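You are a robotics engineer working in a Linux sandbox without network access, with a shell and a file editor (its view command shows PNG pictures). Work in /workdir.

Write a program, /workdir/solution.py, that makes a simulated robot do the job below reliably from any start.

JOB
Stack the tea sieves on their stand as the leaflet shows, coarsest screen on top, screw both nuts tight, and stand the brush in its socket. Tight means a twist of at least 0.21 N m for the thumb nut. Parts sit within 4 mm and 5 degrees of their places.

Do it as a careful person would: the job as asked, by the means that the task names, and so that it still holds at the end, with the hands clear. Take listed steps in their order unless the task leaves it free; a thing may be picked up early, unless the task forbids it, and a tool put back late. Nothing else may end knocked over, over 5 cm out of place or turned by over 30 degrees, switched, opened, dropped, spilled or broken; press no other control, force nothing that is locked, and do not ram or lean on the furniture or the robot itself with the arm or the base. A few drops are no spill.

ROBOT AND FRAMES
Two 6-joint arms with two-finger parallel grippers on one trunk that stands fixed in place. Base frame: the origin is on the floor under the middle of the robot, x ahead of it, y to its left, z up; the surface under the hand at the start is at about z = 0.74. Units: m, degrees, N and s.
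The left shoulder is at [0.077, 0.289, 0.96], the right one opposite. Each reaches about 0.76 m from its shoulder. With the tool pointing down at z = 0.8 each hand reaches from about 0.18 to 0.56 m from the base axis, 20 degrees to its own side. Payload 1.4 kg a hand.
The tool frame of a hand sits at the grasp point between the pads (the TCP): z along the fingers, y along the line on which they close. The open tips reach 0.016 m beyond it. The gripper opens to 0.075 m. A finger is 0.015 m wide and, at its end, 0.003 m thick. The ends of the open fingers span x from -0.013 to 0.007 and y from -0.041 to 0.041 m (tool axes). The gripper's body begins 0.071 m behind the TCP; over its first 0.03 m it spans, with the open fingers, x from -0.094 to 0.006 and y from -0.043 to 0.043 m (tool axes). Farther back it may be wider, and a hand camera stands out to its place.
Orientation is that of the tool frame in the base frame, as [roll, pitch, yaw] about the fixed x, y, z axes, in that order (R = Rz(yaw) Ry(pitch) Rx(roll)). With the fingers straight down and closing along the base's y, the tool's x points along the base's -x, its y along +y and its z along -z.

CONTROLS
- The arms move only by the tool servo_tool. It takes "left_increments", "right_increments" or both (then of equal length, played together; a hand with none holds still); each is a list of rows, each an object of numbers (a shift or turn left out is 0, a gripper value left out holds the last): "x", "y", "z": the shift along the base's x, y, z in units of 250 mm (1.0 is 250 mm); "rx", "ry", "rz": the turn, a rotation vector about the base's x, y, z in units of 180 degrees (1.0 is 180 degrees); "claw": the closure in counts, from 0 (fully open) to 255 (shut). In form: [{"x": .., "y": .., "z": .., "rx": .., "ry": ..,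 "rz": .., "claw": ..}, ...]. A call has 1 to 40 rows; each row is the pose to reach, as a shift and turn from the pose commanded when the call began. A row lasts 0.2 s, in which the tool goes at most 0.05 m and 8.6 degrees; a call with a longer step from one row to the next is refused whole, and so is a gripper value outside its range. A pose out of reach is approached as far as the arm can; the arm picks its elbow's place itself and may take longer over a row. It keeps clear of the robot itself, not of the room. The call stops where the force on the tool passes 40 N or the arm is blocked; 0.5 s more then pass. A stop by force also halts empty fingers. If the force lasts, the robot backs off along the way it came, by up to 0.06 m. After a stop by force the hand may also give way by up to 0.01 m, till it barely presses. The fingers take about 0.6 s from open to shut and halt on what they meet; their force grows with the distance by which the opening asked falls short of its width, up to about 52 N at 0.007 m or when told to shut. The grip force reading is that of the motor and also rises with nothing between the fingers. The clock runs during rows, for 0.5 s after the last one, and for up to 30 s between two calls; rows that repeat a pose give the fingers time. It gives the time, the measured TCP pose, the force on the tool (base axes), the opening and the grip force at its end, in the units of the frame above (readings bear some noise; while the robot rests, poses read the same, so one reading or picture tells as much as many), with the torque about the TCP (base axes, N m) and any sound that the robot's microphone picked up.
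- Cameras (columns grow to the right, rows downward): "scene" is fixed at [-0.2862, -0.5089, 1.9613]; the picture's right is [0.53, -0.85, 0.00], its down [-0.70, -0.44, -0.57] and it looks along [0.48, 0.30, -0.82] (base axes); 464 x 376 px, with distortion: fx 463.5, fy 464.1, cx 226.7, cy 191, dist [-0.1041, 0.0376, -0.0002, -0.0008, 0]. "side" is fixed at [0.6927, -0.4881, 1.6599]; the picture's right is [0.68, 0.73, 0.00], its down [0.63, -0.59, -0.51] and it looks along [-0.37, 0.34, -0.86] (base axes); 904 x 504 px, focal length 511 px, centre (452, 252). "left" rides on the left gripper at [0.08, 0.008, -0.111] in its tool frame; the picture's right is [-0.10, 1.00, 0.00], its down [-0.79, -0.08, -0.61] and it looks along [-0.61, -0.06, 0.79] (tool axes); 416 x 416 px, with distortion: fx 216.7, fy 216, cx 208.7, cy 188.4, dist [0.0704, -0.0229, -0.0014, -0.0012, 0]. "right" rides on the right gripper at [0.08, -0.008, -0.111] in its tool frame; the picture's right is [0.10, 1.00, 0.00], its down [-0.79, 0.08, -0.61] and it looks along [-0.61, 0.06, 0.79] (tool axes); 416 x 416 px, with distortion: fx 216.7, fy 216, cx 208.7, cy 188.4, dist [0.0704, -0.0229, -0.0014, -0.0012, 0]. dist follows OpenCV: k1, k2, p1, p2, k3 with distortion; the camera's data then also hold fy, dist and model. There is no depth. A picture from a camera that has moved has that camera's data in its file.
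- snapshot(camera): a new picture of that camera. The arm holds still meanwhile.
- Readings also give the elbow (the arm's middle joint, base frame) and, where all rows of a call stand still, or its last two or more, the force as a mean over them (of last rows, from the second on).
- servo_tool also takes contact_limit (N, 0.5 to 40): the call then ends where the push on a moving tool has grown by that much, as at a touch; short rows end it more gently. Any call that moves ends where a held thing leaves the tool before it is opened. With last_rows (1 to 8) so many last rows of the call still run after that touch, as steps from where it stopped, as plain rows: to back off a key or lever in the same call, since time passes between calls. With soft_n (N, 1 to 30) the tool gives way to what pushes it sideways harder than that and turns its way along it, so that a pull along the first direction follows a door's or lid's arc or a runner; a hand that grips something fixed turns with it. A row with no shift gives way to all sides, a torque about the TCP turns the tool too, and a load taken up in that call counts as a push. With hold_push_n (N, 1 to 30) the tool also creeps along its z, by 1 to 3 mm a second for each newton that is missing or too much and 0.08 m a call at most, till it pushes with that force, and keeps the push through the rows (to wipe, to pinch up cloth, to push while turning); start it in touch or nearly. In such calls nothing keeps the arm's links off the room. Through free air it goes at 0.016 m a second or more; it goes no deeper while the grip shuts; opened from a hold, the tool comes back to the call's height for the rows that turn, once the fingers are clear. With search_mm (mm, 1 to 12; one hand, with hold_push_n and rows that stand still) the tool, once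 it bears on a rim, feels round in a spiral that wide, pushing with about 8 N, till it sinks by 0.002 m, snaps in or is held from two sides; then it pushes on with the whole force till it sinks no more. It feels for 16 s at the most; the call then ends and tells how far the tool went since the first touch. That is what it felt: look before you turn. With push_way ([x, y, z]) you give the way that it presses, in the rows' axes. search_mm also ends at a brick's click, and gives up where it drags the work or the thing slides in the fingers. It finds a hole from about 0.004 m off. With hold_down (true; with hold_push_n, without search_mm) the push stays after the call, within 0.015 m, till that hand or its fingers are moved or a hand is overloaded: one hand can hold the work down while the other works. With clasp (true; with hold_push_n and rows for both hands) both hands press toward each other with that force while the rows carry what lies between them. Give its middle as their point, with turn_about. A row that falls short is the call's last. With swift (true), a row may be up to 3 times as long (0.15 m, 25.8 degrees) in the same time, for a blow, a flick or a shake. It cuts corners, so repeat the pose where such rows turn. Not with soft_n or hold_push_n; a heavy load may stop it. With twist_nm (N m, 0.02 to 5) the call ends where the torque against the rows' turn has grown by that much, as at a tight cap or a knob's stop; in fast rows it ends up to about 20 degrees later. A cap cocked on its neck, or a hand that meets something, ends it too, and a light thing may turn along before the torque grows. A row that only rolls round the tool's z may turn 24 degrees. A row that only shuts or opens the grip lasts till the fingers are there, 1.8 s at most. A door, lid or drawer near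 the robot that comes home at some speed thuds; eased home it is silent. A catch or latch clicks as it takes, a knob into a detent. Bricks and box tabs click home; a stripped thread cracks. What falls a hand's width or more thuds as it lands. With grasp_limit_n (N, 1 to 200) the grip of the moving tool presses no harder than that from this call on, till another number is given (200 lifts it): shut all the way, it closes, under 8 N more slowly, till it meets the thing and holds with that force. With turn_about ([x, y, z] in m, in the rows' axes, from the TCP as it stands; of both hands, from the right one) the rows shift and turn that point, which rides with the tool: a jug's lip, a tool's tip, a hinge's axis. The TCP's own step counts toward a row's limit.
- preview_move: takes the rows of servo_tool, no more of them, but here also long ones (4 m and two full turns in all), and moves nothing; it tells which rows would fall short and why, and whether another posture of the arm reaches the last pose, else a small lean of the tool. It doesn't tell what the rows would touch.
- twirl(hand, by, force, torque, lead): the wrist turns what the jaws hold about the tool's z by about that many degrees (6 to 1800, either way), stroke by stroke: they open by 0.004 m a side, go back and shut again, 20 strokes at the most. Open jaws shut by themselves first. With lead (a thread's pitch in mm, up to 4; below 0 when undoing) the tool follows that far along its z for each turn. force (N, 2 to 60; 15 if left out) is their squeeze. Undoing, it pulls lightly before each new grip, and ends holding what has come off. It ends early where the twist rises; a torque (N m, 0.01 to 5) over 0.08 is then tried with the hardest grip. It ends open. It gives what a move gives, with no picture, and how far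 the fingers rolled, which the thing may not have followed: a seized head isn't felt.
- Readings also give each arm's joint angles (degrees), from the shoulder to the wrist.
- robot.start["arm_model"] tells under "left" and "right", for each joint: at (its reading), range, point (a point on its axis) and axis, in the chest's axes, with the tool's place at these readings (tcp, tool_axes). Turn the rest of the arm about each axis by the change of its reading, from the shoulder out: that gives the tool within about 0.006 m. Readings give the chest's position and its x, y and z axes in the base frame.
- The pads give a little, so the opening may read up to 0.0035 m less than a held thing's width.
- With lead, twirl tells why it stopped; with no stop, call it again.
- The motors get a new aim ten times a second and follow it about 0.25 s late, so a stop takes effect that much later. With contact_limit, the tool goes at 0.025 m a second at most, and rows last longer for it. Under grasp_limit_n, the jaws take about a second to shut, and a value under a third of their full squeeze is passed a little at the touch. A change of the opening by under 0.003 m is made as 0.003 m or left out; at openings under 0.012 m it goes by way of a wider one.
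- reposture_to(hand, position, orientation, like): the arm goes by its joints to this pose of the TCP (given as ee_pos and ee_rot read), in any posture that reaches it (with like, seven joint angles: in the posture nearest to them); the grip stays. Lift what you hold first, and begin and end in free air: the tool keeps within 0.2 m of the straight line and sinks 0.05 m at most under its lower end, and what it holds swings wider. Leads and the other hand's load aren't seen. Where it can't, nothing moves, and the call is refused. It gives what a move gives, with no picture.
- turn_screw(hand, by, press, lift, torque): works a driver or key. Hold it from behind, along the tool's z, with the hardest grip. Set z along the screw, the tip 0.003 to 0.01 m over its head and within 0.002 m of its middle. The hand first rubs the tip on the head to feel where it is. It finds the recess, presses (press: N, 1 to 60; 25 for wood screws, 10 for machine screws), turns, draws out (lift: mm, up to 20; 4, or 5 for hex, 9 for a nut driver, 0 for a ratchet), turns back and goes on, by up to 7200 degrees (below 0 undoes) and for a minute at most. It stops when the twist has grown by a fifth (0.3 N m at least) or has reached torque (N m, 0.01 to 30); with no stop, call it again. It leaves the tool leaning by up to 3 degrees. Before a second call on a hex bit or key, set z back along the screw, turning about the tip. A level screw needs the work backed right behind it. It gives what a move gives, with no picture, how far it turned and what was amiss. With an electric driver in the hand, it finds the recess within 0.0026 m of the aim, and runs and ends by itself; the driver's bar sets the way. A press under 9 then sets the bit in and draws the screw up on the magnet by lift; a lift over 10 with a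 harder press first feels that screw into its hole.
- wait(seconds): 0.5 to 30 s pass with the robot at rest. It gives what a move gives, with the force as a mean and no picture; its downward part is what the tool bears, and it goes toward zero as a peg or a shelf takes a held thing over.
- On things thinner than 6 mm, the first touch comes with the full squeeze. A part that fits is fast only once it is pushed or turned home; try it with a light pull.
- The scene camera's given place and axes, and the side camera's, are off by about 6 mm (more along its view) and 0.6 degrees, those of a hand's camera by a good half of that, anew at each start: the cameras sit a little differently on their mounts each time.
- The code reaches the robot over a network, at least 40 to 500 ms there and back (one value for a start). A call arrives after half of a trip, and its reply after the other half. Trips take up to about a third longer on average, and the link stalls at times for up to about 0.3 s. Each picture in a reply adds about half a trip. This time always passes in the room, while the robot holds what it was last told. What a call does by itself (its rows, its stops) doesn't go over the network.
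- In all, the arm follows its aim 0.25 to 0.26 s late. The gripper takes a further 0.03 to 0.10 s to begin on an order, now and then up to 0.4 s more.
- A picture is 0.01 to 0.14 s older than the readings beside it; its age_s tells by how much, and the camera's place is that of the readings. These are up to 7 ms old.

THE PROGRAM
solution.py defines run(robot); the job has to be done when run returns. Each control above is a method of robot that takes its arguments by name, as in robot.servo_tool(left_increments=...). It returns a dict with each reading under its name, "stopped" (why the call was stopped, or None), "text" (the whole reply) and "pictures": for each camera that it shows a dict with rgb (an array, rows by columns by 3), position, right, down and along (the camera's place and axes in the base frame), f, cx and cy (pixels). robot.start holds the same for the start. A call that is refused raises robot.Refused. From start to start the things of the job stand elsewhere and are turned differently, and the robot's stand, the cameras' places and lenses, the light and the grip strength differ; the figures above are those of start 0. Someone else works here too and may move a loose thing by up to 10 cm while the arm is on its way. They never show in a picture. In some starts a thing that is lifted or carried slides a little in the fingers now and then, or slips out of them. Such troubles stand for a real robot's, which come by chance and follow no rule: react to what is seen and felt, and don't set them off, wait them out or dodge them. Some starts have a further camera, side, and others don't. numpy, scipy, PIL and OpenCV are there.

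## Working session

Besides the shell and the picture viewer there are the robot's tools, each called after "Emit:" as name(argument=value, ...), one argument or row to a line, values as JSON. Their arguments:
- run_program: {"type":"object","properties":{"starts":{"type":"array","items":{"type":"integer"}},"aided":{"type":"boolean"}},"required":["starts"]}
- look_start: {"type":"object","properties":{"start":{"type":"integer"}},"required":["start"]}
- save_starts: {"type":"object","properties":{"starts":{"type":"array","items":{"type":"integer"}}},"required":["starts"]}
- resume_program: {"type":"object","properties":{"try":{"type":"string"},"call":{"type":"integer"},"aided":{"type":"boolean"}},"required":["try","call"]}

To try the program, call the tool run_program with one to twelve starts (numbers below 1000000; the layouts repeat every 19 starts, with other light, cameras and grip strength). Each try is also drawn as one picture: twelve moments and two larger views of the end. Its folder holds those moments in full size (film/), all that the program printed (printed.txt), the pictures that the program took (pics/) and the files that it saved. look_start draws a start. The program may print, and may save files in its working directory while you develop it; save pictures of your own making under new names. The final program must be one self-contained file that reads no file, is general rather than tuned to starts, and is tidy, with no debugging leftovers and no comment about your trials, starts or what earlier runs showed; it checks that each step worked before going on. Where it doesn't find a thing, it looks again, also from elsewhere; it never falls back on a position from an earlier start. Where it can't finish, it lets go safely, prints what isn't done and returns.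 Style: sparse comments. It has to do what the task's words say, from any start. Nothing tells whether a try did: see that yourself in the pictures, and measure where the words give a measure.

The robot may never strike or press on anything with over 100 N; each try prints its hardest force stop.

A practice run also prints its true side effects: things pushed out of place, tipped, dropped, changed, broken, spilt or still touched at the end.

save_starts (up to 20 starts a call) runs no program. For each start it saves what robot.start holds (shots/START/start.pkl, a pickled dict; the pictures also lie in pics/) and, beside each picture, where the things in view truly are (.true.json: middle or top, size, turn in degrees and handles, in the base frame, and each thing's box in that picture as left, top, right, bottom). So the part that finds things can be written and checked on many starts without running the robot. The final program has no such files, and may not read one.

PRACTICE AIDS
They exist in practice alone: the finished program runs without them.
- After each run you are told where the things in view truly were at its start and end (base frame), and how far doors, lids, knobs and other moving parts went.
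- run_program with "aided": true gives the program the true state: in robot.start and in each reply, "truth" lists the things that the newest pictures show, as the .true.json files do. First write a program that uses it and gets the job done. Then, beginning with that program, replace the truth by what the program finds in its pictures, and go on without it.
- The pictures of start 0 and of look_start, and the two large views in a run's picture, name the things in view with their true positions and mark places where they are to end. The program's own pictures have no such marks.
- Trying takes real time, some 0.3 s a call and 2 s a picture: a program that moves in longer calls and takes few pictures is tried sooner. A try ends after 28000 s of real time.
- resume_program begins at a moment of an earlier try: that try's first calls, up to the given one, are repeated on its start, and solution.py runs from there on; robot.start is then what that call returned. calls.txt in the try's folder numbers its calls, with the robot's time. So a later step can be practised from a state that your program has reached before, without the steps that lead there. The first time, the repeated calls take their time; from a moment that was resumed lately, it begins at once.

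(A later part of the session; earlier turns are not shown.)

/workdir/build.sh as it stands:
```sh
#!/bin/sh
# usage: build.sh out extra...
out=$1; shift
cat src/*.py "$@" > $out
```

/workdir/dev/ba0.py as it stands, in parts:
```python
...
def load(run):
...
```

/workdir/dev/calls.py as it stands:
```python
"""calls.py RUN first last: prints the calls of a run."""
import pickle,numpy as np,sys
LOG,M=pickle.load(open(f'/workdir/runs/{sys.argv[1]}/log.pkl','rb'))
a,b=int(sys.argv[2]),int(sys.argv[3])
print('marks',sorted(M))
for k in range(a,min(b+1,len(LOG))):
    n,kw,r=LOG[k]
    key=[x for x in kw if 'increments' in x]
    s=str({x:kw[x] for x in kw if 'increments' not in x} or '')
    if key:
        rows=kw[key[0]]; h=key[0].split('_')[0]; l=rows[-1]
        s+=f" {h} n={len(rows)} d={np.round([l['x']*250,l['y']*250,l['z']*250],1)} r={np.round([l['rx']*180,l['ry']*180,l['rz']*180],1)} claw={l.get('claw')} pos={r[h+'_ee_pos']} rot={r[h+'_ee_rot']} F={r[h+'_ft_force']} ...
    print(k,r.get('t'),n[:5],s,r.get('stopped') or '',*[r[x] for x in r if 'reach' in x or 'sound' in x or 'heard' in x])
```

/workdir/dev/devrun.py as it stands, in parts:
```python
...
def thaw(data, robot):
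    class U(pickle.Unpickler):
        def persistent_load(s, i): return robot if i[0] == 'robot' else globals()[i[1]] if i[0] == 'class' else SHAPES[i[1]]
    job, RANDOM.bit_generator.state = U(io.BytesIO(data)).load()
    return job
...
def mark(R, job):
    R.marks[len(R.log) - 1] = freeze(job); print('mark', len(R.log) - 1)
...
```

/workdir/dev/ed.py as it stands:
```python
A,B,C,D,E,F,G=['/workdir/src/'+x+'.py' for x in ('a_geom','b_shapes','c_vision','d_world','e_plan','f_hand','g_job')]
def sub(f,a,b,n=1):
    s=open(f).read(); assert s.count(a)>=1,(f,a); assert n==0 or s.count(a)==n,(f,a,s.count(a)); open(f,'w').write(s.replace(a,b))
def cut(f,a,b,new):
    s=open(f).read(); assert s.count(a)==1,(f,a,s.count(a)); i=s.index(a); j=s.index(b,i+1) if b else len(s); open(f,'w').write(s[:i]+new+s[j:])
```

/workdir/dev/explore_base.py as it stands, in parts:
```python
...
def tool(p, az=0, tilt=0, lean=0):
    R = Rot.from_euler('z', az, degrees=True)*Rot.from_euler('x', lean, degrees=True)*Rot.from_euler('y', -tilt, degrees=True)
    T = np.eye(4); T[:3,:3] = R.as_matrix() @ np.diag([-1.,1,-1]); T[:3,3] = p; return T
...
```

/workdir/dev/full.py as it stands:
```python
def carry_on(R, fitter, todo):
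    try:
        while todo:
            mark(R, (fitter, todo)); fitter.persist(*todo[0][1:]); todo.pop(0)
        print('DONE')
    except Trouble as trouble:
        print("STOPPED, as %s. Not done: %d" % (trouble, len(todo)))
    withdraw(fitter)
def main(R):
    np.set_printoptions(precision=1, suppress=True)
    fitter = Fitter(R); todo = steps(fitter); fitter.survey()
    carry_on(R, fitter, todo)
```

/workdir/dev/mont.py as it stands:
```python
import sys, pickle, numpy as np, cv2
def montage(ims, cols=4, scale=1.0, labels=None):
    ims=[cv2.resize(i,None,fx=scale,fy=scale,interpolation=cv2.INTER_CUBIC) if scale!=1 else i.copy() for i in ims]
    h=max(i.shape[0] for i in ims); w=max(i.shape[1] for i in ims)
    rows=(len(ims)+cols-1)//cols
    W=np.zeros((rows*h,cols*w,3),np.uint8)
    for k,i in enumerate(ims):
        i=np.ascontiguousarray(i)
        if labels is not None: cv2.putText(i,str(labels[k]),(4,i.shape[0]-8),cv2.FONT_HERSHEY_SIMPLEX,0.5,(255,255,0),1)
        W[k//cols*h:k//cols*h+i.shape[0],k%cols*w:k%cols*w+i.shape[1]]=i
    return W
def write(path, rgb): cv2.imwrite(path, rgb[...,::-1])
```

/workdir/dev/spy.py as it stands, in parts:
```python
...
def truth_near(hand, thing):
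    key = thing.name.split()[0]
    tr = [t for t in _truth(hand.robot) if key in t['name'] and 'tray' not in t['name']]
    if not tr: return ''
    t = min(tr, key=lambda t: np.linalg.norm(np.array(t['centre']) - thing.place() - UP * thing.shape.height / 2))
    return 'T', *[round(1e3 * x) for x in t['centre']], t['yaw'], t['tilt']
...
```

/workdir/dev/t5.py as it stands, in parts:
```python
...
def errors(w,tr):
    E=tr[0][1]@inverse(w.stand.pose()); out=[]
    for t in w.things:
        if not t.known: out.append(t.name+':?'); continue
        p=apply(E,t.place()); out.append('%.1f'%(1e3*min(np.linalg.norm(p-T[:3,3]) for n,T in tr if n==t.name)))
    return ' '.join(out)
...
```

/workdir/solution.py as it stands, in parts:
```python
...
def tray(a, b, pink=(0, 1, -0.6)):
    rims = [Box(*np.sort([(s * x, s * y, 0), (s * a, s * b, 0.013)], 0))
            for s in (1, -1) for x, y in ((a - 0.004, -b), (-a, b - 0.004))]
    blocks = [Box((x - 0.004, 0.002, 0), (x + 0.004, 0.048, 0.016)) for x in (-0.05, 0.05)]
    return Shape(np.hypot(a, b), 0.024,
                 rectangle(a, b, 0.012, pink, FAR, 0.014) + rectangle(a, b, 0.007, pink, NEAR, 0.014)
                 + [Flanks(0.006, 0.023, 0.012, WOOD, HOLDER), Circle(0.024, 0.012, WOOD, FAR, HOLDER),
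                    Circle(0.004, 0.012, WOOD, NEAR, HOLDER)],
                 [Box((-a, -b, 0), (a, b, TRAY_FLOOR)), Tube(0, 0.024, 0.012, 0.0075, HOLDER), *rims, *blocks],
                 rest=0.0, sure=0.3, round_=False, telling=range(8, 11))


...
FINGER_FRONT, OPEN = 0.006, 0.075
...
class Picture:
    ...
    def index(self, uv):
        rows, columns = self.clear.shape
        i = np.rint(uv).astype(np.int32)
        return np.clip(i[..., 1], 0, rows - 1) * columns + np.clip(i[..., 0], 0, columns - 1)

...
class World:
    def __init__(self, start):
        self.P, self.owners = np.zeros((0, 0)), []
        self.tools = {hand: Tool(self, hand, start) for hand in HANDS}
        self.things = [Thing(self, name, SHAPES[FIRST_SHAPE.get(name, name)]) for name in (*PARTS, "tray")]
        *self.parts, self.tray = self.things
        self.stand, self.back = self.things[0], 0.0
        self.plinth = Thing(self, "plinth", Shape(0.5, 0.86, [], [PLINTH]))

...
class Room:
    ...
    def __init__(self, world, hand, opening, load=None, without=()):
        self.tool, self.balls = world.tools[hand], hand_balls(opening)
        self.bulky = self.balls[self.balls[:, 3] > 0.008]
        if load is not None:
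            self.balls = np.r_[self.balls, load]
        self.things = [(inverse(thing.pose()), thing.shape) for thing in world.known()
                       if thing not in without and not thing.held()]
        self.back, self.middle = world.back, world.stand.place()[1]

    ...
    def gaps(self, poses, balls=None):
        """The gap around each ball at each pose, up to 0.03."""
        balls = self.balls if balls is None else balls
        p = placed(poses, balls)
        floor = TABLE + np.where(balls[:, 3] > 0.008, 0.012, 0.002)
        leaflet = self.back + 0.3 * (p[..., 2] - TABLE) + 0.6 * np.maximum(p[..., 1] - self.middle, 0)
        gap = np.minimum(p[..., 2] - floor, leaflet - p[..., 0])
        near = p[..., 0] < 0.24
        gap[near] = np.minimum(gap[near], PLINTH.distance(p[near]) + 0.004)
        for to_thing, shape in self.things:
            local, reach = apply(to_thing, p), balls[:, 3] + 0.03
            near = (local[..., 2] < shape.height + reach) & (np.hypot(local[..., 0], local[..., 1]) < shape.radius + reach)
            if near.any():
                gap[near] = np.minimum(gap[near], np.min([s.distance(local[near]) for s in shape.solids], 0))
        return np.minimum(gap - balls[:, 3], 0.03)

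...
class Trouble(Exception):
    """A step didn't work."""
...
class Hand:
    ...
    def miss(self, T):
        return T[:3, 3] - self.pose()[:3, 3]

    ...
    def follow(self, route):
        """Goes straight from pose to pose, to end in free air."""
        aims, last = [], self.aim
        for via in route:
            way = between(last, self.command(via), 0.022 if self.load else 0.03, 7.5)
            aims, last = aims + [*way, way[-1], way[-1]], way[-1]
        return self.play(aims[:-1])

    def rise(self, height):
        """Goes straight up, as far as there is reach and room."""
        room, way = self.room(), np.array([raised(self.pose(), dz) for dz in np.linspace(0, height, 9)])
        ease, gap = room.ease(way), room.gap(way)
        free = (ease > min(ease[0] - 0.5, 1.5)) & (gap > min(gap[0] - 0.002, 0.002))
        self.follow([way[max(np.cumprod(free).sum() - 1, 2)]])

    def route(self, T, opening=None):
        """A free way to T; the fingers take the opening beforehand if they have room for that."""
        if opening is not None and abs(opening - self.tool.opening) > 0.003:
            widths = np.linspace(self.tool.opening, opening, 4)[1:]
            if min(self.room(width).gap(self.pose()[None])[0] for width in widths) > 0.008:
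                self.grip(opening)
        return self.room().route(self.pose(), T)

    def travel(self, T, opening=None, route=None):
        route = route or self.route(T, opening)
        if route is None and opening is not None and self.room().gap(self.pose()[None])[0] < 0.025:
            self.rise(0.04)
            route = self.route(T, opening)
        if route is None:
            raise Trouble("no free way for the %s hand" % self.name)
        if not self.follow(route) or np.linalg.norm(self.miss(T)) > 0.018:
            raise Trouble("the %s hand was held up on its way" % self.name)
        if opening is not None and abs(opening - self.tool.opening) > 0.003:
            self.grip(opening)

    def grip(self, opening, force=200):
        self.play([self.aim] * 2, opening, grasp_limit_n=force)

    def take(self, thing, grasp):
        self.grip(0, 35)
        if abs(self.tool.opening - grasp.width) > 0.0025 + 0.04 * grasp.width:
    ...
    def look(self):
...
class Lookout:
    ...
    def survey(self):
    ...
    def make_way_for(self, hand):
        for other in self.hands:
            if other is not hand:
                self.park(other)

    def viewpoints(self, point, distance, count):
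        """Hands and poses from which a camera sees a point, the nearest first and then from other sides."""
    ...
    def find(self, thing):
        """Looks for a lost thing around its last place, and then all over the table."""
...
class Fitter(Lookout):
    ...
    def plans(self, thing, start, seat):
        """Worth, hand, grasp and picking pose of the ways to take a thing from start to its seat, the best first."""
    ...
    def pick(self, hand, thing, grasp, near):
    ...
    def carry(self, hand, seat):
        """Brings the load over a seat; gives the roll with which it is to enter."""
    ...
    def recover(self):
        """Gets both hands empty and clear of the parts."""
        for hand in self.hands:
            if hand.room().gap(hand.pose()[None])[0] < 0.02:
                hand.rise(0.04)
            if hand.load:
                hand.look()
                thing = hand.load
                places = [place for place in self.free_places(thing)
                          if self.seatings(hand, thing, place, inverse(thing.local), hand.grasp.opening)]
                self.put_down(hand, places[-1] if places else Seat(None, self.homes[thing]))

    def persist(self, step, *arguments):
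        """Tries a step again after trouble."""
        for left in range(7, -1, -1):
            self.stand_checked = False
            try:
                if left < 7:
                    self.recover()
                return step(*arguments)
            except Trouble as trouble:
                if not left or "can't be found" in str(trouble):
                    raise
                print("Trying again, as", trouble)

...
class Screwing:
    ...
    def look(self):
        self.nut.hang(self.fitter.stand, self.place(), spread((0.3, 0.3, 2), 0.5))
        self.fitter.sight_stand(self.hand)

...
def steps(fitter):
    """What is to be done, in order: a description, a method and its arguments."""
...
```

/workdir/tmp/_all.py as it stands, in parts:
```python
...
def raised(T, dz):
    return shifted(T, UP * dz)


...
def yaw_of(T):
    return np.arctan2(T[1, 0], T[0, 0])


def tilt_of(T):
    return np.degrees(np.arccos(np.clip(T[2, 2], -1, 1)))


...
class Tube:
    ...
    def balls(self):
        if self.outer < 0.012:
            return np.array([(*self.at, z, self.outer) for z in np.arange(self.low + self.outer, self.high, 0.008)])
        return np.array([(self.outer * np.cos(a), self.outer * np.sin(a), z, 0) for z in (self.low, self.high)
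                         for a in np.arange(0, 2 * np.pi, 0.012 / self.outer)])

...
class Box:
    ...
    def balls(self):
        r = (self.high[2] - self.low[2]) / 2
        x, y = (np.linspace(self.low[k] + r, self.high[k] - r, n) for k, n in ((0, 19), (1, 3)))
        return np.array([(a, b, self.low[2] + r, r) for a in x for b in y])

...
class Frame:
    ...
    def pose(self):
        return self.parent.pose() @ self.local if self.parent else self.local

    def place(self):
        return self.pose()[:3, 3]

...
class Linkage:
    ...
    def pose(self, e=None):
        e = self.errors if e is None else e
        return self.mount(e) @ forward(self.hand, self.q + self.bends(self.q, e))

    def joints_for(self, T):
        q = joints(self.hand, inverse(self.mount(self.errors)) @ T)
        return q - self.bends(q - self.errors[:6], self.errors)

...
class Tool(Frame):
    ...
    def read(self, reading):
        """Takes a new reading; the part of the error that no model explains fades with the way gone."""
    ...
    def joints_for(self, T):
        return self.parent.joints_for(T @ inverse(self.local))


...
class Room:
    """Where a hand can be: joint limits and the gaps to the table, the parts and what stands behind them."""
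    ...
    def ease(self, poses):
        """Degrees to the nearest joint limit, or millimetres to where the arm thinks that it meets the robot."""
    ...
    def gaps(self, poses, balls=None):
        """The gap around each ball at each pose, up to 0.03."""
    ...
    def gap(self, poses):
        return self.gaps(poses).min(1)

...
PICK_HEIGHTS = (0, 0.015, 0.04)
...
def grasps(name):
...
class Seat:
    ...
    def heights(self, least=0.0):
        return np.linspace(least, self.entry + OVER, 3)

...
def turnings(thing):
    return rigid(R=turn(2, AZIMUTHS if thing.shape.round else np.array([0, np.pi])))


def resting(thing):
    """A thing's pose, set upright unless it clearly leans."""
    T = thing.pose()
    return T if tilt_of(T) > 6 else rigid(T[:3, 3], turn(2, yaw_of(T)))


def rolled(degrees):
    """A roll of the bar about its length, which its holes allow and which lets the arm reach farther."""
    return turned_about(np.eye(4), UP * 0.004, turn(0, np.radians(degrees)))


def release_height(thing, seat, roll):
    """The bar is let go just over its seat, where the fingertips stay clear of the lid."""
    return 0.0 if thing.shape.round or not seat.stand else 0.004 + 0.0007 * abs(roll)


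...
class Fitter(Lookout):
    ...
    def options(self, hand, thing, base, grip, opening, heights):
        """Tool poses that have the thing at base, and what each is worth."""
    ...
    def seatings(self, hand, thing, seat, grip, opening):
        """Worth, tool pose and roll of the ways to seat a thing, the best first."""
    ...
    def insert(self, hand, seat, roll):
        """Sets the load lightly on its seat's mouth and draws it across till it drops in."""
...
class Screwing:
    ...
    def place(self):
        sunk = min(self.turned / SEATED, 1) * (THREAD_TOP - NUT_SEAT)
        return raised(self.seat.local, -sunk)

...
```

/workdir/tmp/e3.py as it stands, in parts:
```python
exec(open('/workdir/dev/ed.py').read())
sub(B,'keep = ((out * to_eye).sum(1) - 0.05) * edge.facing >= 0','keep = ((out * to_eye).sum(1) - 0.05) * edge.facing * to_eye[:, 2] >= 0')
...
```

```bash
cd /workdir && ls runs | grep 021 && tail -8 runs/021_start56/trace.txt && cat > dev/m56.py <<'EOF'
import sys,os,pickle
sys.path.insert(0,'/workdir/dev')
src=''.join(open(f'/workdir/src/{f}').read() for f in sorted(os.listdir('/workdir/src')) if f.endswith('.py'))
exec(src); exec(open('/workdir/dev/devrun.py').read())
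np.set_printoptions(precision=3,suppress=True,linewidth=170)
RUN,K=sys.argv[1],int(sys.argv[2])
LOG,MARKS=pickle.load(open(f'/workdir/runs/{RUN}/log.pkl','rb'))
class Replay: pass
fitter,todo=thaw(MARKS[K],Replay())
thing,seat=todo[0][2:4]
print(thing.name,thing.place(),np.degrees(yaw_of(thing.pose())),'stand',fitter.stand.place(),np.degrees(yaw_of(fitter.stand.pose())),'back',fitter.world.back)
for h in fitter.hands: print(h.name,np.degrees(h.tool.parent.errors[:6]),h.tool.parent.errors[6:9])
for hand,grasp in itertools.product(fitter.hands,grasps(thing.name)):
    picks,worth=fitter.options(hand,thing,resting(thing),grasp.pose,grasp.opening,PICK_HEIGHTS)
    s=fitter.seatings(hand,thing,seat,grasp.pose,grasp.opening)
    out=[]
    for roll in (0,6,-6,12,-12):
        poses=seat.pose()@rolled(roll)@turnings(thing)@grasp.pose
        room=Room(fitter.world,hand.name,grasp.opening,without=(thing,))
        hs=seat.heights(release_height(thing,seat,roll))
        e=np.array([room.ease(raised(poses,h)) for h in hs]).min(0); i=e.argmax()
        g=min(room.gap(raised(poses[i:i+1],h))[0] for h in hs)
        out.append('%5.1f/%4.1f'%(e[i],g*1e3))
    print(hand.name,round(180-tilt_of(grasp.pose)),np.round(grasp.pose[0,3],3),'pick',worth,'seat',len(s),*out)
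EOF
OMP_NUM_THREADS=1 python3 dev/m56.py 021_start56 213
```

```text
021_start44
021_start45
021_start46
021_start56
021_start57
021_start58
021_start59
021_start60
021_start61
021_start62
021_start63
021_start64
Trying again, as the bar is out of reach
Trying again, as the bar is out of reach
Trying again, as the bar is out of reach
Trying again, as the bar is out of reach
Trying again, as the bar is out of reach
Trying again, as the bar is out of reach
Trying again, as the bar is out of reach
STOPPED, as the bar is out of reach. Not done: 5
bar [0.425 0.04  0.756] 89.7554017087521 stand [0.562 0.028 0.739] -85.69054993349877 back 0.6665924274502373
left [-0.399 -0.047  0.466 -3.442 -1.671  1.399] [ 0.002 -0.    -0.002]
right [-0.322  0.09  -0.321 -1.387 -1.248  2.308] [ 0.005 -0.002 -0.001]
left 5 -0.021 pick [-9.     2.505] seat 0 -31.7/ 6.0 -21.9/ 7.1 -41.5/ 7.1 -12.1/ 8.3 -56.0/ 8.3
left 5 -0.001 pick [-9. -9.] seat 0 -33.9/ 6.0 -24.2/ 7.1 -43.9/ 7.1 -14.4/ 8.3 -53.8/ 8.3
left 5 0.024 pick [-9. -9.] seat 0 -32.0/ 6.0 -22.2/ 7.1 -41.7/ 7.1 -12.4/ 8.3 -51.3/ 8.3
left 14 -0.023 pick [-9.     2.369] seat 0 -23.2/ 5.5 -13.2/ 6.6 -33.3/ 6.6  -3.3/ 7.8 -43.3/ 7.8
left 14 -0.003 pick [-9.    1.86] seat 0 -24.8/ 5.5 -14.9/ 6.6 -34.8/ 6.6  -5.0/ 7.8 -45.7/ 7.8
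left 14 0.022 pick [-9. -9.] seat 0 -27.1/ 5.5 -17.2/ 6.6 -37.0/ 6.6  -7.4/ 7.8 -59.9/ 7.8
left 22 -0.025 pick [-9. -9.] seat 0 -15.7/ 5.0  -5.7/ 6.1 -25.8/ 6.1  -0.0/ 7.3 -36.0/ 7.3
left 22 -0.005 pick [-9.     0.919] seat 0 -16.8/ 5.0  -6.8/ 6.1 -26.8/ 6.1  -0.1/ 7.3 -37.0/ 7.3
left 22 0.02 pick [-9. -9.] seat 0 -18.4/ 5.0  -8.5/ 6.1 -28.4/ 6.1  -0.5/ 7.3 -38.4/ 7.3
left 30 -0.027 pick [-9. -9.] seat 2  -8.2/ 4.4  -0.0/ 5.6 -18.3/ 5.6   8.2/ 6.8 -28.4/ 6.8
left 30 -0.007 pick [-9. -9.] seat 1  -8.7/ 4.4  -0.2/ 5.6 -18.6/ 5.6   3.5/ 6.8 -28.7/ 6.8
left 30 0.018 pick [-9. -9.] seat 0  -9.5/ 4.4  -0.7/ 5.6 -19.4/ 5.6  -0.0/ 6.8 -29.4/ 6.8
left 36 -0.028 pick [-9. -9.] seat 3  -2.5/ 4.1   2.4/ 5.2 -12.4/ 5.2  16.9/ 6.4 -22.4/ 6.4
left 36 -0.008 pick [-9. -9.] seat 2  -2.4/ 4.1   0.0/ 5.2 -12.3/ 5.2  11.7/ 6.4 -22.2/ 6.4
left 36 0.017 pick [-9. -9.] seat 1  -2.7/ 4.1  -0.1/ 5.2 -12.4/ 5.2   5.3/ 6.4 -22.3/ 6.4
left 42 -0.029 pick [-9. -9.] seat 4  -0.0/ 3.7   9.7/ 4.8  -6.3/ 4.8  26.6/ 6.1 -16.1/ 6.1
left 42 -0.009 pick [-9. -9.] seat 3  -0.0/ 3.7   6.0/ 4.8  -5.6/ 4.8  21.3/ 6.1 -15.3/ 6.1
left 42 0.016 pick [-9. -9.] seat 3  -0.2/ 3.7   1.6/ 4.8  -5.1/ 4.8  14.4/ 6.1 -14.7/ 6.1
left 47 -0.029 pick [-9. -9.] seat 5   3.2/ 3.4  17.1/ 4.6  -0.8/ 4.6  35.1/ 5.8 -10.5/ 5.8
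left 47 -0.009 pick [-9. -9.] seat 5   1.1/ 3.4  13.2/ 4.6  -0.3/ 4.6  30.0/ 5.8  -9.2/ 5.8
left 47 0.016 pick [-9. -9.] seat 4  -0.0/ 3.4   8.0/ 4.6  -0.6/ 4.6  23.0/ 5.8  -7.9/ 5.8
right 5 -0.021 pick [ 2.77 -9.  ] seat 0 -36.5/ 6.0 -25.2/ 7.1 -61.3/ 7.1 -14.7/ 8.3 -74.5/ 8.3
right 5 -0.001 pick [ 2.753 -9.   ] seat 0 -38.2/ 6.0 -27.4/ 7.1 -50.2/ 7.1 -16.9/ 8.3 -69.9/ 8.3
right 5 0.024 pick [-9. -9.] seat 0 -35.6/ 6.0 -25.1/ 7.1 -46.1/ 7.1 -14.6/ 8.3 -64.5/ 8.3
right 14 -0.023 pick [ 2.521 -9.   ] seat 0 -27.9/ 5.5 -17.2/ 6.6 -42.1/ 6.6  -6.5/ 7.8 -66.4/ 7.8
right 14 -0.003 pick [ 2.473 -9.   ] seat 0 -29.5/ 5.5 -18.8/ 6.6 -51.4/ 6.6  -8.1/ 7.8 -70.7/ 7.8
right 14 0.022 pick [ 2.4 -9. ] seat 0 -39.0/ 5.5 -21.0/ 6.6 -59.3/ 6.6 -10.4/ 7.8 -73.7/ 7.8
right 22 -0.025 pick [ 1.515 -9.   ] seat 0 -21.0/ 5.0 -10.3/ 6.1 -31.9/ 6.1  -0.8/ 7.3 -50.4/ 7.3
right 22 -0.005 pick [ 1.13 -9.  ] seat 0 -22.0/ 5.0 -11.3/ 6.1 -34.2/ 6.1  -1.7/ 7.3 -59.2/ 7.3
right 22 0.02 pick [-9. -9.] seat 0 -23.7/ 5.0 -12.9/ 6.1 -44.0/ 6.1  -3.5/ 7.3 -67.3/ 7.3
right 30 -0.027 pick [-9. -9.] seat 0 -14.2/ 4.4  -3.5/ 5.6 -24.9/ 5.6  -0.1/ 6.8 -35.8/ 6.8
right 30 -0.007 pick [-9. -9.] seat 0 -14.5/ 4.4  -3.9/ 5.6 -25.2/ 5.6  -0.3/ 6.8 -39.7/ 6.8
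right 30 0.018 pick [-9. -9.] seat 0 -15.3/ 4.4  -4.8/ 5.6 -27.2/ 5.6  -0.9/ 6.8 -48.7/ 6.8
right 36 -0.028 pick [-9. -9.] seat 0  -8.9/ 4.1  -0.6/ 5.2 -19.6/ 5.2  -0.0/ 6.4 -30.3/ 6.4
right 36 -0.008 pick [-9. -9.] seat 0  -8.8/ 4.1  -1.1/ 5.2 -19.4/ 5.2  -0.0/ 6.4 -30.1/ 6.4
right 36 0.017 pick [-9. -9.] seat 0  -9.0/ 4.1  -2.1/ 5.2 -19.5/ 5.2  -0.2/ 6.4 -34.1/ 6.4
right 42 -0.029 pick [-9. -9.] seat 1  -3.6/ 3.7  -0.1/ 4.8 -14.1/ 4.8   4.0/ 6.1 -24.6/ 6.1
right 42 -0.009 pick [-9. -9.] seat 1  -2.9/ 3.7  -0.3/ 4.8 -13.3/ 4.8   1.4/ 6.1 -23.8/ 6.1
right 42 0.016 pick [-9. -9.] seat 0  -3.7/ 3.7  -0.7/ 4.8 -12.7/ 4.8  -0.0/ 6.1 -23.1/ 6.1
right 47 -0.029 pick [-9. -9.] seat 2  -0.8/ 3.4  -0.0/ 4.6  -9.2/ 4.6   9.1/ 5.8 -19.6/ 5.8
right 47 -0.009 pick [-9. -9.] seat 1  -1.1/ 3.4  -0.0/ 4.6  -7.9/ 4.6   6.2/ 5.8 -18.2/ 5.8
right 47 0.016 pick [-9. -9.] seat 1  -1.8/ 3.4  -0.2/ 4.6  -6.7/ 4.6   2.4/ 5.8 -16.8/ 5.8
```

```bash
cd /workdir && cat >> dev/m56.py <<'EOF'
print('picks')
for hand,grasp in itertools.product(fitter.hands,grasps(thing.name)):
    poses=resting(thing)@turnings(thing)@grasp.pose
    room=Room(fitter.world,hand.name,grasp.opening)
    out=[]
    for T in poses:
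        q=np.degrees(hand.tool.joints_for(T))
        g=room.gaps(T[None])[0]; b=room.balls[g.argmin()]
        out.append('e %s g %s %s q %s'%(np.round([room.ease(raised(T[None],h))[0] for h in PICK_HEIGHTS],0),np.round([room.gap(raised(T[None],h))[0]*1e3 for h in PICK_HEIGHTS],0),b,q.round()))
    if hand.name=='left' and 180-tilt_of(grasp.pose)>20: print(hand.name,round(180-tilt_of(grasp.pose)),np.round(grasp.pose[0,3],3),out[1])
for t in fitter.world.things: print(t.name,t.place(),round(np.degrees(yaw_of(t.pose()))))
EOF
OMP_NUM_THREADS=1 python3 dev/m56.py 021_start56 213 | sed -n '/picks/,$p'
```

```text
picks
left 22 -0.025 e [53. 51. 46.] g [ 0. 11. 30.] [0.004 0.029 0.015 0.002] q [-30.  42.  95.  35.  21.  56.]
left 22 -0.005 e [53. 50. 46.] g [ 1. 11. 30.] [0.004 0.029 0.015 0.002] q [-32.  44.  92.  35.  21.  54.]
left 22 0.02 e [52. 49. 45.] g [ 1.  8. 27.] [0.004 0.029 0.015 0.002] q [-35.  46.  87.  36.  20.  51.]
left 30 -0.027 e [59. 58. 53.] g [-0. 10. 30.] [0.004 0.029 0.015 0.002] q [-27.  40. 101.  28.  29.  58.]
left 30 -0.007 e [60. 58. 53.] g [ 0. 10. 30.] [0.004 0.029 0.015 0.002] q [-29.  42.  98.  28.  28.  55.]
left 30 0.018 e [60. 57. 53.] g [ 0. 10. 30.] [0.004 0.029 0.015 0.002] q [-32.  44.  94.  28.  27.  52.]
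left 36 -0.028 e [54. 54. 54.] g [-0. 10. 30.] [0.004 0.029 0.015 0.002] q [-24.  40. 104.  23.  34.  59.]
left 36 -0.008 e [54. 54. 54.] g [-0. 10. 30.] [0.004 0.029 0.015 0.002] q [-27.  41. 102.  22.  34.  56.]
left 36 0.017 e [55. 55. 55.] g [-0. 10. 30.] [0.004 0.029 0.015 0.002] q [-30.  42.  99.  22.  33.  53.]
left 42 -0.029 e [48. 48. 48.] g [-1. 10. 30.] [0.004 0.029 0.015 0.002] q [-22.  39. 107.  18.  40.  59.]
left 42 -0.009 e [49. 49. 49.] g [-1. 10. 30.] [0.004 0.029 0.015 0.002] q [-25.  40. 106.  16.  39.  56.]
left 42 0.016 e [50. 50. 50.] g [-1. 10. 30.] [0.004 0.029 0.015 0.002] q [-28.  42. 103.  15.  38.  52.]
left 47 -0.029 e [43. 43. 43.] g [-1. 10. 30.] [0.004 0.029 0.015 0.002] q [-20.  40. 110.  13.  45.  60.]
left 47 -0.009 e [44. 44. 44.] g [-1. 10. 30.] [0.004 0.029 0.015 0.002] q [-23.  40. 108.  11.  44.  56.]
left 47 0.016 e [45. 45. 45.] g [-1. 10. 30.] [0.004 0.029 0.015 0.002] q [-26.  42. 106.  10.  43.  52.]
stand [0.562 0.028 0.739] -86
pan [0.562 0.028 0.75 ] -86
ring [0.562 0.027 0.772] -86
ring [0.562 0.028 0.806] -86
ring [0.563 0.028 0.84 ] -86
fine screen [0.564 0.028 0.782] -86
medium screen [0.563 0.027 0.816] -86
coarse screen [0.563 0.029 0.85 ] -86
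lid [0.564 0.028 0.873] -86
bar [0.425 0.04  0.756] 90
nut [0.37  0.116 0.744] 78
nut [0.37  0.046 0.744] 75
brush [ 0.369 -0.045  0.745] -90
tray [0.4   0.04  0.741] -90
```

```bash
cd /workdir && grep -n -B14 -A14 "doesn't sit" runs/021_start60/trace.txt | cut -c1-170; for s in 45 58; do echo == $s; grep -n -B4 -A6 "slipped" runs/021_start$s/trace.txt | cut -c1-170; done
```

```text
169-      @458 wring 2178 M 0.19 b 274 [1.1 0.9 1.3] 0.0287 0.88 ('T', 511, 185, 904, 102.0, 0) 
170-      @459 wring 2181 M 0.24 b 271 [1.7 2.1 1.2] 0.0283 0.88 ('T', 511, 185, 904, 102.0, 0) 
171-      @460 wring 2184 M 0.21 b 269 [2.  1.7 1.8] 0.0281 0.88 ('T', 511, 185, 904, 102.0, 0) 
172-      @461 wring 2187 M 0.34 b 266 [1.9 0.9 1.4] 0.0279 0.88 ('T', 511, 185, 904, 101.0, 0) 
173-      @462 wring 2190 M 0.53 b 264 [1.9 0.7 1.3] 0.0281 0.88 ('T', 511, 185, 904, 101.0, 0) 
174-      @463 wring 2193 M 0.64 b 262 [2.  0.5 1.5] 0.0281 0.88 ('T', 511, 185, 904, 100.0, 0) 
175-mark 466
176-@466 brush left [289.  -8. 744.] tilt 45 az 65
177-   @475 held 0.0127 0.00! tilt 0.6 ('T', 295, -7, 828, 88.0, 1)
178-   @476 over [ 1.1 -1.4 47.6] tilt 0.7 az 84 roll 0
179-      @485 touch [ 0.3 -0.2 15.1] tilt 0.1 0.00! 0.90 ('T', 558, 183, 816, 108.0, 1) 1.2
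180-      @486 down [0.1 0.  1.6] tilt 0.2 0.00! 0.90 ('T', 558, 183, 803, 108.0, 1) 1.1
181-      @487 down [ 0.2 -0.5 -0.7] tilt 0.3 0.00! 0.90 ('T', 558, 183, 801, 108.0, 1) 1.3
182-   @490 left False [ 0.2 -0.5  0. ] tilt 0.0 - 0.86 ('T', 558, 183, 801, 108.0, 0)
183:Trying again, as the brush doesn't sit right
184-@491 find brush
185-DONE
== 45
62-   @176 left True [0.1 0.2 0.2] tilt 0.3 0.96 - ('T', 501, 154, 891, 127.0, 0)
63-mark 176
64-@176 bar left [368. 153. 756.] tilt 22 az -91
65-   @186 held 0.0372 0.86 tilt 0.3 ('T', 354, 152, 794, -91.0, 0)
66:Trying again, as the bar slipped out of the fingers
67-@188 find bar
68-@191 bar left [376. 135. 754.] tilt 22 az -90
69-   @200 held 0.0372 0.89 tilt 0.3 ('T', 364, 136, 793, -90.0, 1)
70-   @201 over [ 0.1 -0.2 45.4] tilt 0.3 az -84 roll 0
71-      @210 touch [ 0.   0.2 16.2] tilt 0.1 0.94 0.85 ('T', 501, 155, 907, -83.0, 0) 0.3
72-      @211 down [0.3 0.8 6.2] tilt 0.1 0.94 0.85 ('T', 501, 155, 897, -83.0, 0) 0.5
== 58
69-   @197 left True [-0.2  1.1  0.4] tilt 0.5 0.93 0.93 ('T', 442, 82, 891, 125.0, 0)
70-mark 197
71-@197 bar left [301.  91. 756.] tilt 22 az -90
72-   @207 held 0.0369 0.90 tilt 0.4 ('T', 306, 91, 794, -90.0, 0)
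73:Trying again, as the bar slipped out of the fingers
74-@209 find bar
75-@212 bar left [305.  68. 754.] tilt 22 az -90
76-   @221 held 0.0371 0.91 tilt 1.3 ('T', 313, 68, 793, -91.0, 1)
77-   @222 over [ 0.4 -0.8 45.6] tilt 0.3 az -93 roll 0
78-      @234 touch [-0.2 -0.6 16.9] tilt 0.2 0.94 0.80 ('T', 441, 83, 908, -93.0, 0) 0.2
79-      @235 down [-0.1 -0.2  6.1] tilt 0.2 0.94 0.80 ('T', 441, 83, 897, -93.0, 0) 1.1
```

```bash
cd /workdir && python3 dev/calls.py 021_start45 183 189 | cut -c1-330; python3 dev/calls.py 021_start58 204 210 | cut -c1-330; python3 - <<'EOF'
import pickle
for s,k in ((45,187),(58,208)):
    L,M=pickle.load(open(f'/workdir/runs/021_start{s}/log.pkl','rb'))
    print(L[k][2]['text'][:900]); 
    import numpy as np
    rows=L[k][1]['left_increments']
    print(np.round([[r[c]*m for c,m in (('x',250),('y',250),('z',250),('rx',180),('ry',180),('rz',180))] for r in rows],0))
EOF
OMP_NUM_THREADS=1 Q=1 V=1 python3 dev/rp.py 021_start60 487 492 1.3
```

```text
marks [10, 35, 54, 73, 92, 112, 130, 151, 176, 215, 312, 405, 429]
183 325.6 servo  left n=4 d=[ -1.9   1.8 -20.5] r=[0.2 0.1 0.3] claw=None pos=[0.3535, 0.1605, 0.7725] rot=[-177.0, 20.6, 92.5] F=[0.9, -0.8, 1.0] M=[0.01, 0.02, 0.01] w=0.0559 
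184 327.6 servo {'grasp_limit_n': 35} left n=2 d=[0. 0. 0.] r=[0. 0. 0.] claw=255 pos=[0.3527, 0.1605, 0.7711] rot=[-176.8, 20.5, 92.7] F=[1.0, 0.1, 1.3] M=[0.01, 0.08, -0.02] w=0.0372 
185 329.0 servo  left n=3 d=[ 1.7  0.3 36.5] r=[-0.1 -0.2 -0. ] claw=None pos=[0.3521, 0.161, 0.8039] rot=[-176.3, 20.3, 92.9] F=[-1.6, 0.8, -0.4] M=[-0.02, -0.01, -0.01] w=0.0372 
186 None snaps {'camera': 'left'} 
187 332.2 servo  left n=17 d=[145.3   2.8 140.5] r=[-0.  -0.2  7.2] claw=None pos=[0.3765, 0.1232, 0.8679] rot=[-176.6, 20.6, 92.6] F=[-5.0, 2.3, -0.1] M=[0.05, 0.03, 0.02] w=0.0 stopped in row 4 (left hand): the held thing left the tool; the commanded pose is now the measured one
188 333.2 repos {'hand': 'left', 'position': [0.37715371385450125, 0.12267607463645233, 0.8690363663658899], 'orientation': [-176.78915972899983, 20.766791648765793, 92.53086516876841], 'like': [26.0, 22.0, 0.0, 103.3, 47.6, 70.3, -60.8]} 
189 334.9 servo {'grasp_limit_n': 200} left n=2 d=[0. 0. 0.] r=[0. 0. 0.] claw=0 pos=[0.3771, 0.123, 0.8684] rot=[-176.7, 20.6, 92.6] F=[0.2, 0.9, -0.7] M=[-0.01, -0.01, -0.01] w=0.075 
marks [18, 41, 64, 88, 110, 132, 152, 171, 197, 239, 335, 438, 463]
204 326.3 servo  left n=5 d=[ -0.6   2.8 -20.9] r=[0.3 0.1 0.7] claw=None pos=[0.3013, 0.0796, 0.7838] rot=[179.1, 27.2, 92.3] F=[0.0, 0.7, 1.9] M=[0.04, 0.01, -0.05] w=0.0556 
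205 328.2 servo {'grasp_limit_n': 35} left n=2 d=[0. 0. 0.] r=[0. 0. 0.] claw=255 pos=[0.2998, 0.0802, 0.783] rot=[179.4, 27.0, 92.4] F=[0.7, -1.2, 1.2] M=[0.05, 0.03, 0.06] w=0.0371 
206 329.6 servo  left n=3 d=[ 1.4 -1.1 37.5] r=[-0.4 -0.2 -0.1] claw=None pos=[0.2995, 0.0818, 0.8164] rot=[179.7, 26.8, 92.6] F=[1.1, -1.2, -2.0] M=[0.0, -0.01, 0.02] w=0.0369 
207 None snaps {'camera': 'left'} 
208 333.1 servo  left n=18 d=[138.4   0.3 139.8] r=[ 0.8 -1.3 -2.4] claw=None pos=[0.315, 0.0409, 0.9004] rot=[179.5, 27.6, 91.0] F=[3.8, -2.6, 0.2] M=[0.01, -0.01, 0.05] w=0.0 stopped in row 5 (left hand): the held thing left the tool; the commanded pose is now the measured one
209 334.0 repos {'hand': 'left', 'position': [0.31580753911295034, 0.039913747324347965, 0.9018365286248382], 'orientation': [179.24606813102085, 27.894772441604456, 90.8564608336897], 'like': [41.2, 11.4, 0.0, 111.0, 37.9, 70.3, -44.2]} 
210 335.7 servo {'grasp_limit_n': 200} left n=2 d=[0. 0. 0.] r=[0. 0. 0.] claw=0 pos=[0.3155, 0.0403, 0.9011] rot=[179.4, 27.6, 90.9] F=[-0.9, 0.4, -0.4] M=[0.01, 0.01, 0.02] w=0.0751 
t: 332.2
left_ee_pos: [0.3765, 0.1232, 0.8679]
left_ee_rot: [-176.6, 20.6, 92.6]
left_ft_force: [-5.0, 2.3, -0.1]
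left_wrist_torque: [0.05, 0.03, 0.02]
left_grip_width: 0.0
left_grasp_force: 43.6
left_joint angles: [26.0, 22.0, 0.0, 103.3, 47.6, 70.3, -60.8]
left_elbow: [0.1671, 0.248, 1.2049]
right_ee_pos: [0.2757, -0.4134, 0.9968]
right_ee_rot: [177.4, 8.3, -167.1]
right_ft_force: [-0.8, 0.0, 0.3]
right_wrist_torque: [-0.01, -0.02, -0.02]
right_grip_width: 0.033
right_grasp_force: 0.0
right_joint angles: [-26.3, -3.1, 0.0, 102.9, 75.4, 82.7, -39.0]
right_elbow: [0.0652, -0.3018, 1.224]
left joints allow a turn about the tool's z of: [50.0, -190.0]
chest position: [0.0002, -0.0, 0.96]
chest axes: [[1.0, 0.0, 0.0], [0.0, 1.0, 0.0], [0.0, 0.0, 1.0]]
stopped in row 4 (left hand): the held thing left the tool; the commanded pose is now the measured one
[[  6. -10.  18.   0.  -0.   0.]
 [ 13. -21.  35.   0.  -0.   0.]
 [ 19. -31.  53.   0.  -0.   0.]
 [ 26. -42.  70.   0.  -0.   0.]
 [ 32. -52.  88.   0.  -0.   0.]
 [ 38. -63. 105.   0.  -0.   0.]
 [ 45. -73. 123.   0.  -0.   0.]
 [ 51. -84. 140.   0.  -0.   0.]
 [ 51. -84. 140.   0.  -0.   0.]
 [ 51. -84. 140.   0.  -0.   0.]
 [ 67. -69. 140.   0.  -0.   1.]
 [ 83. -55. 140.   0.  -0.   2.]
 [ 98. -41. 140.   0.  -0.   4.]
 [114. -26. 140.   0.  -0.   5.]
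 [130. -12. 140.   0.  -0.   6.]
 [145.   3. 141.  -0.  -0.   7.]
 [145.   3. 141.  -0.  -0.   7.]]
t: 333.1
left_ee_pos: [0.315, 0.0409, 0.9004]
left_ee_rot: [179.5, 27.6, 91.0]
left_ft_force: [3.8, -2.6, 0.2]
left_wrist_torque: [0.01, -0.01, 0.05]
left_grip_width: 0.0
left_grasp_force: 42.4
left_joint angles: [41.2, 11.4, 0.0, 111.0, 37.9, 70.3, -44.2]
left_elbow: [0.1139, 0.252, 1.2189]
right_ee_pos: [0.29, -0.418, 0.9993]
right_ee_rot: [178.9, 9.3, -170.4]
right_ft_force: [-0.4, 0.6, -0.1]
right_wrist_torque: [0.0, -0.02, 0.02]
right_grip_width: 0.0329
right_grasp_force: 0.0
right_joint angles: [-25.6, -1.4, 0.0, 100.7, 73.8, 83.8, -34.9]
right_elbow: [0.072, -0.306, 1.2242]
left joints allow a turn about the tool's z of: [70.0, -170.0]
chest position: [-0.0, 0.0, 0.9599]
chest axes: [[1.0, 0.0, 0.0], [0.0, 1.0, 0.0], [0.0, 0.0, 1.0]]
stopped in row 5 (left hand): the held thing left the tool; the commanded pose is now the measured one
[[  3.  -9.  18.  -0.   0.  -0.]
 [  5. -18.  36.  -0.   0.  -1.]
 [  8. -27.  53.  -0.   0.  -1.]
 [ 11. -36.  71.  -0.   0.  -1.]
 [ 14. -44.  89.  -0.   0.  -2.]
 [ 16. -53. 107.  -0.   0.  -2.]
 [ 19. -62. 124.  -0.   0.  -2.]
 [ 22. -71. 142.  -0.   0.  -3.]
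 [ 22. -71. 142.  -0.   0.  -3.]
 [ 22. -71. 142.  -0.   0.  -3.]
 [ 38. -61. 142.  -0.   0.  -3.]
 [ 55. -51. 142.  -0.  -0.  -3.]
 [ 72. -40. 141.   0.  -0.  -3.]
 [ 88. -30. 141.   0.  -1.  -3.]
 [105. -20. 141.   0.  -1.  -3.]
 [122. -10. 140.   1.  -1.  -2.]
 [138.   0. 140.   1.  -1.  -2.]
 [138.   0. 140.   1.  -1.  -2.]]
```

View /workdir/tmp/a.png

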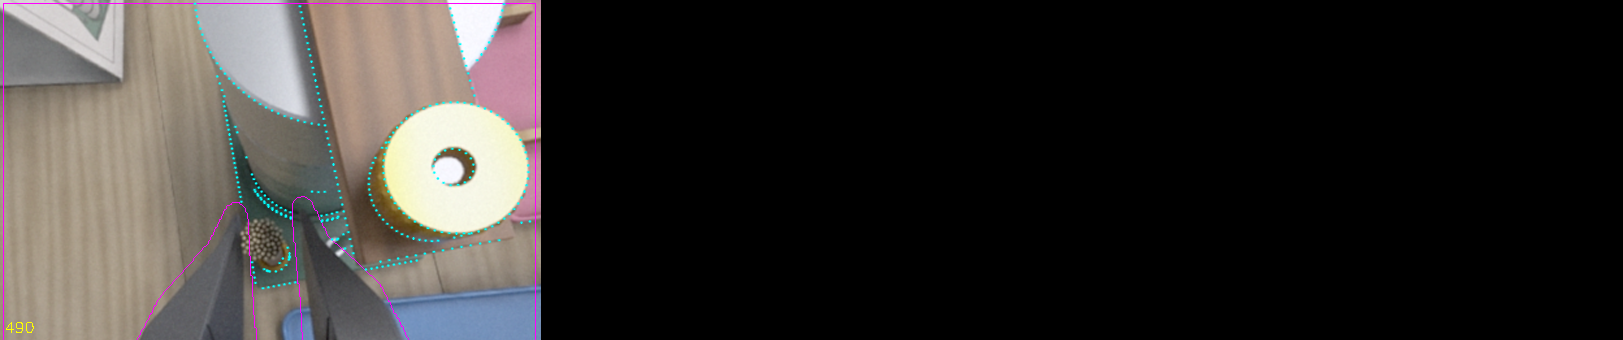

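```bash
cd /workdir && cp -r src tmp/src_021
python3 - <<'EOF'
exec(open('/workdir/dev/ed.py').read())
sub(D,"self.stand, self.back = self.things[0], 0.0","self.stand, self.back, self.slack = self.things[0], 0.0, 0.0")
sub(E,"self.back, self.middle = world.back, world.stand.place()[1]","self.back, self.middle, self.slack = world.back, world.stand.place()[1], world.slack")
sub(E,"return np.minimum(gap - balls[:, 3], 0.03)","return np.minimum(gap - balls[:, 3] + self.slack, 0.03)")
sub(B,"(s * a, s * b, 0.013)]","(s * a, s * b, 0.0115)]")
cut(F,"    def route(self, T, opening=None):","    def grip(self",'''    def route(self, T, opening=None):
        """A free way to T, if need be from higher up; the fingers take the opening as soon as they have room for that."""
        for last in (False, True):
            if opening is not None and abs(opening - self.tool.opening) > 0.003:
                widths = np.linspace(self.tool.opening, opening, 4)[1:]
                if min(self.room(width).gap(self.pose()[None])[0] for width in widths) > 0.008:
                    self.grip(opening)
            route = self.room().route(self.pose(), T)
            if route or last or opening is None or not self.cramped():
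                return route
            self.rise(0.04)

    def cramped(self):
        return self.room().gap(self.pose()[None])[0] < 0.022

    def travel(self, T, opening=None, route=None):
        route = route or self.route(T, opening)
        if route is None:
            raise Trouble("no free way for the %s hand" % self.name)
        if not self.follow(route) or np.linalg.norm(self.miss(T)) > 0.018:
            raise Trouble("the %s hand was held up on its way" % self.name)
        if opening is not None and abs(opening - self.tool.opening) > 0.003:
            self.grip(opening)

''')
sub(G,"            if hand.room().gap(hand.pose()[None])[0] < 0.02:\n","            if hand.cramped():\n")
sub(G,"            self.stand_checked = False\n            try:","            self.stand_checked, self.world.slack = False, 0.0008 * np.clip(6 - left, 0, 3)\n            try:")
EOF
cat > dev/inject.py <<'EOF'


# ---- dev: drop the load on purpose during the carry
INJECT = {'on': False}
_rng = np.random.default_rng()
_carry = Fitter.carry
def carry_dropping(job, hand, seat):
    if not INJECT['on']: return _carry(job, hand, seat)
    INJECT['on'] = False
    R, real = hand.robot, hand.robot.robot.servo_tool
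    def servo(**kw):
        key = hand.name + '_increments'; rows = kw[key]
        k = min(len(rows) - 1, INJECT.get('row') or int(_rng.choice([1, 2, 2, 3, 3, 4, 5, _rng.integers(2, max(3, len(rows)))])))
        rows = (rows + [rows[-1]] * 4)[:k + 4]
        w = int(255 * (1 - (hand.grasp.width + 0.004) / OPEN))
        kw[key] = [dict(r, claw=255 if i < k or i > k + 1 else w) for i, r in enumerate(rows)] + [dict(rows[-1], claw=255)] * 3
        del R.__dict__['servo_tool']
        print('inject at row', k, hand.load.name)
        hand.astray = True
        return R.servo_tool(**kw)
    R.__dict__['servo_tool'] = servo
    return _carry(job, hand, seat)
Fitter.carry = carry_dropping
EOF
cat > dev/e8.py <<'EOF'
def main(R):
    np.set_printoptions(precision=1, suppress=True)
    job = Fitter(R); todo = steps(job); job.survey()
    seats = {}
    for step in todo:
        if len(step) > 2: seats[step[2]] = step[3]
        else: seats[step[1].__self__.nut] = step[1].__self__.seat
    stand, pan, r1, r2, r3, fine, medium, coarse, lid, bar, nut, nut2, brush = job.world.parts
    keep = []
    for thing in (bar, nut, nut2, brush, medium, coarse, r2, lid, pan):
        try:
            job.recover(); job.find(thing)
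            _, hand, grasp, near = job.plans(thing, resting(thing), seats[thing])[0]
            job.pick(hand, thing, grasp, near)
        except (Trouble, IndexError) as e:
            print('skip', thing.name, e); continue
        INJECT['on'] = True
        try:
            job.carry(hand, seats[thing]); print('not dropped'); continue
        except Trouble as e:
            print('  ', e)
        at = hand.pose()[:3, 3]
        try:
            for hand, T in job.viewpoints(thing.place(), 0.33 if thing.shape.radius > 0.04 else 0.24, 2):
                job.make_way_for(hand); route = hand.route(T, OPEN)
                if route:
                    hand.travel(T, OPEN, route); mark(R, job)
                    hand.look()
                    keep.append((len(R.log) - 1, job.world.things.index(thing), hand.name))
            print('drop', thing.name, np.round(at * 1e3), truth_near(hand, thing))
        except Trouble as e:
            print('  ', e)
        pickle.dump(keep, open('keep.pkl', 'wb'))
EOF
./build.sh solution.py dev/devrun.py dev/spy.py dev/full.py dev/inject.py dev/e8.py && python3 -c "import ast;ast.parse(open('/workdir/solution.py').read())" && python3 -c "
import json;d=json.load(open('/workdir/shots/0/pics/000_scene.true.json'));print(json.dumps(d)[:1500])"; cat dev/lib.py | head -70
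```

```text
{"time_s": 0.0, "things": [{"name": "sieve stand", "centre": [0.464, 0.011, 0.825], "size": [0.2, 0.13, 0.17], "yaw": -92.0, "tilt": 0, "foot_top_z": [0.74, 0.91], "box": [179, 124, 240, 187]}, {"name": "catch pan", "centre": [0.451, 0.341, 0.759], "size": [0.102, 0.102, 0.03], "yaw": 90.0, "tilt": 0, "foot_top_z": [0.744, 0.774], "box": [118, 115, 142, 143]}, {"name": "sieve ring", "centre": [0.319, 0.341, 0.765], "size": [0.102, 0.102, 0.042], "yaw": 90.0, "tilt": 0, "foot_top_z": [0.744, 0.786], "box": [91, 137, 124, 168]}, {"name": "fine screen", "centre": [0.33, -0.378, 0.756], "size": [0.091, 0.091, 0.024], "yaw": 89.0, "tilt": 0, "foot_top_z": [0.744, 0.768], "box": [287, 244, 318, 272]}, {"name": "sieve ring", "centre": [0.319, 0.209, 0.765], "size": [0.102, 0.102, 0.042], "yaw": 90.0, "tilt": 0, "foot_top_z": [0.744, 0.786], "box": [122, 153, 155, 185]}, {"name": "medium screen", "centre": [0.458, -0.255, 0.756], "size": [0.091, 0.091, 0.024], "yaw": 109.0, "tilt": 0, "foot_top_z": [0.744, 0.768], "box": [272, 194, 301, 220]}, {"name": "sieve ring", "centre": [0.451, 0.209, 0.765], "size": [0.102, 0.102, 0.042], "yaw": 90.0, "tilt": 0, "foot_top_z": [0.744, 0.786], "box": [147, 128, 179, 157]}, {"name": "coarse screen", "centre": [0.333, -0.252, 0.756], "size": [0.091, 0.091, 0.024], "yaw": 129.0, "tilt": 0, "foot_top_z": [0.744, 0.768], "box": [250, 223, 281, 251]}, {"name": "sieve lid", "centre": [0.454, -0.38, 0.761], "size": [0.102, 0.102, 0.034], "yaw": 89.0, "t
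import glob,os,sys,pickle,time
sys.path.insert(0,'/workdir/dev')
from mont import montage, write
open('/workdir/tmp/_all.py','w').write(''.join(open(f).read() for f in sorted(glob.glob('/workdir/src/*.py'))))
exec(compile(open('/workdir/tmp/_all.py').read(),'/workdir/tmp/_all.py','exec'))
np.set_printoptions(precision=2,suppress=True,linewidth=170)
NAME={'sieve stand':'stand','catch pan':'pan','sieve ring':'ring','sieve lid':'lid','clamp bar':'bar','thumb nut':'nut','screen brush':'brush','clamp tray':'tray'}
def truths(tr):
    return [(NAME.get(t['name'],t['name']),rigid([*t['centre'][:2],t['foot_top_z'][0]],turn(2,np.radians(t['yaw'])))) for t in tr if NAME.get(t['name'],t['name']) in SHAPES]
def overlay(w,pic,rgb,s=2,things=None,rows=280,gamma=.7):
    im=cv2.resize((255*(rgb/255)**gamma).astype(np.uint8),None,fx=s,fy=s,interpolation=cv2.INTER_CUBIC)
    cs,_=cv2.findContours(pic.clear,cv2.RETR_LIST,cv2.CHAIN_APPROX_SIMPLE)
    cv2.drawContours(im,[(c*s).astype(np.int32) for c in cs],-1,(255,0,255),1)
    for t in things or w.known():
        T=w.relation(pic,t)[0]; m=w.marks(pic,t,T)
        for p in pic.project(apply(T,m[:,:3])): cv2.circle(im,tuple(np.round(((p+.5)*s-.5)*8).astype(int)),5,(0,255,255),-1,cv2.LINE_AA,3)
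    return im[:int(rows*s)]
```

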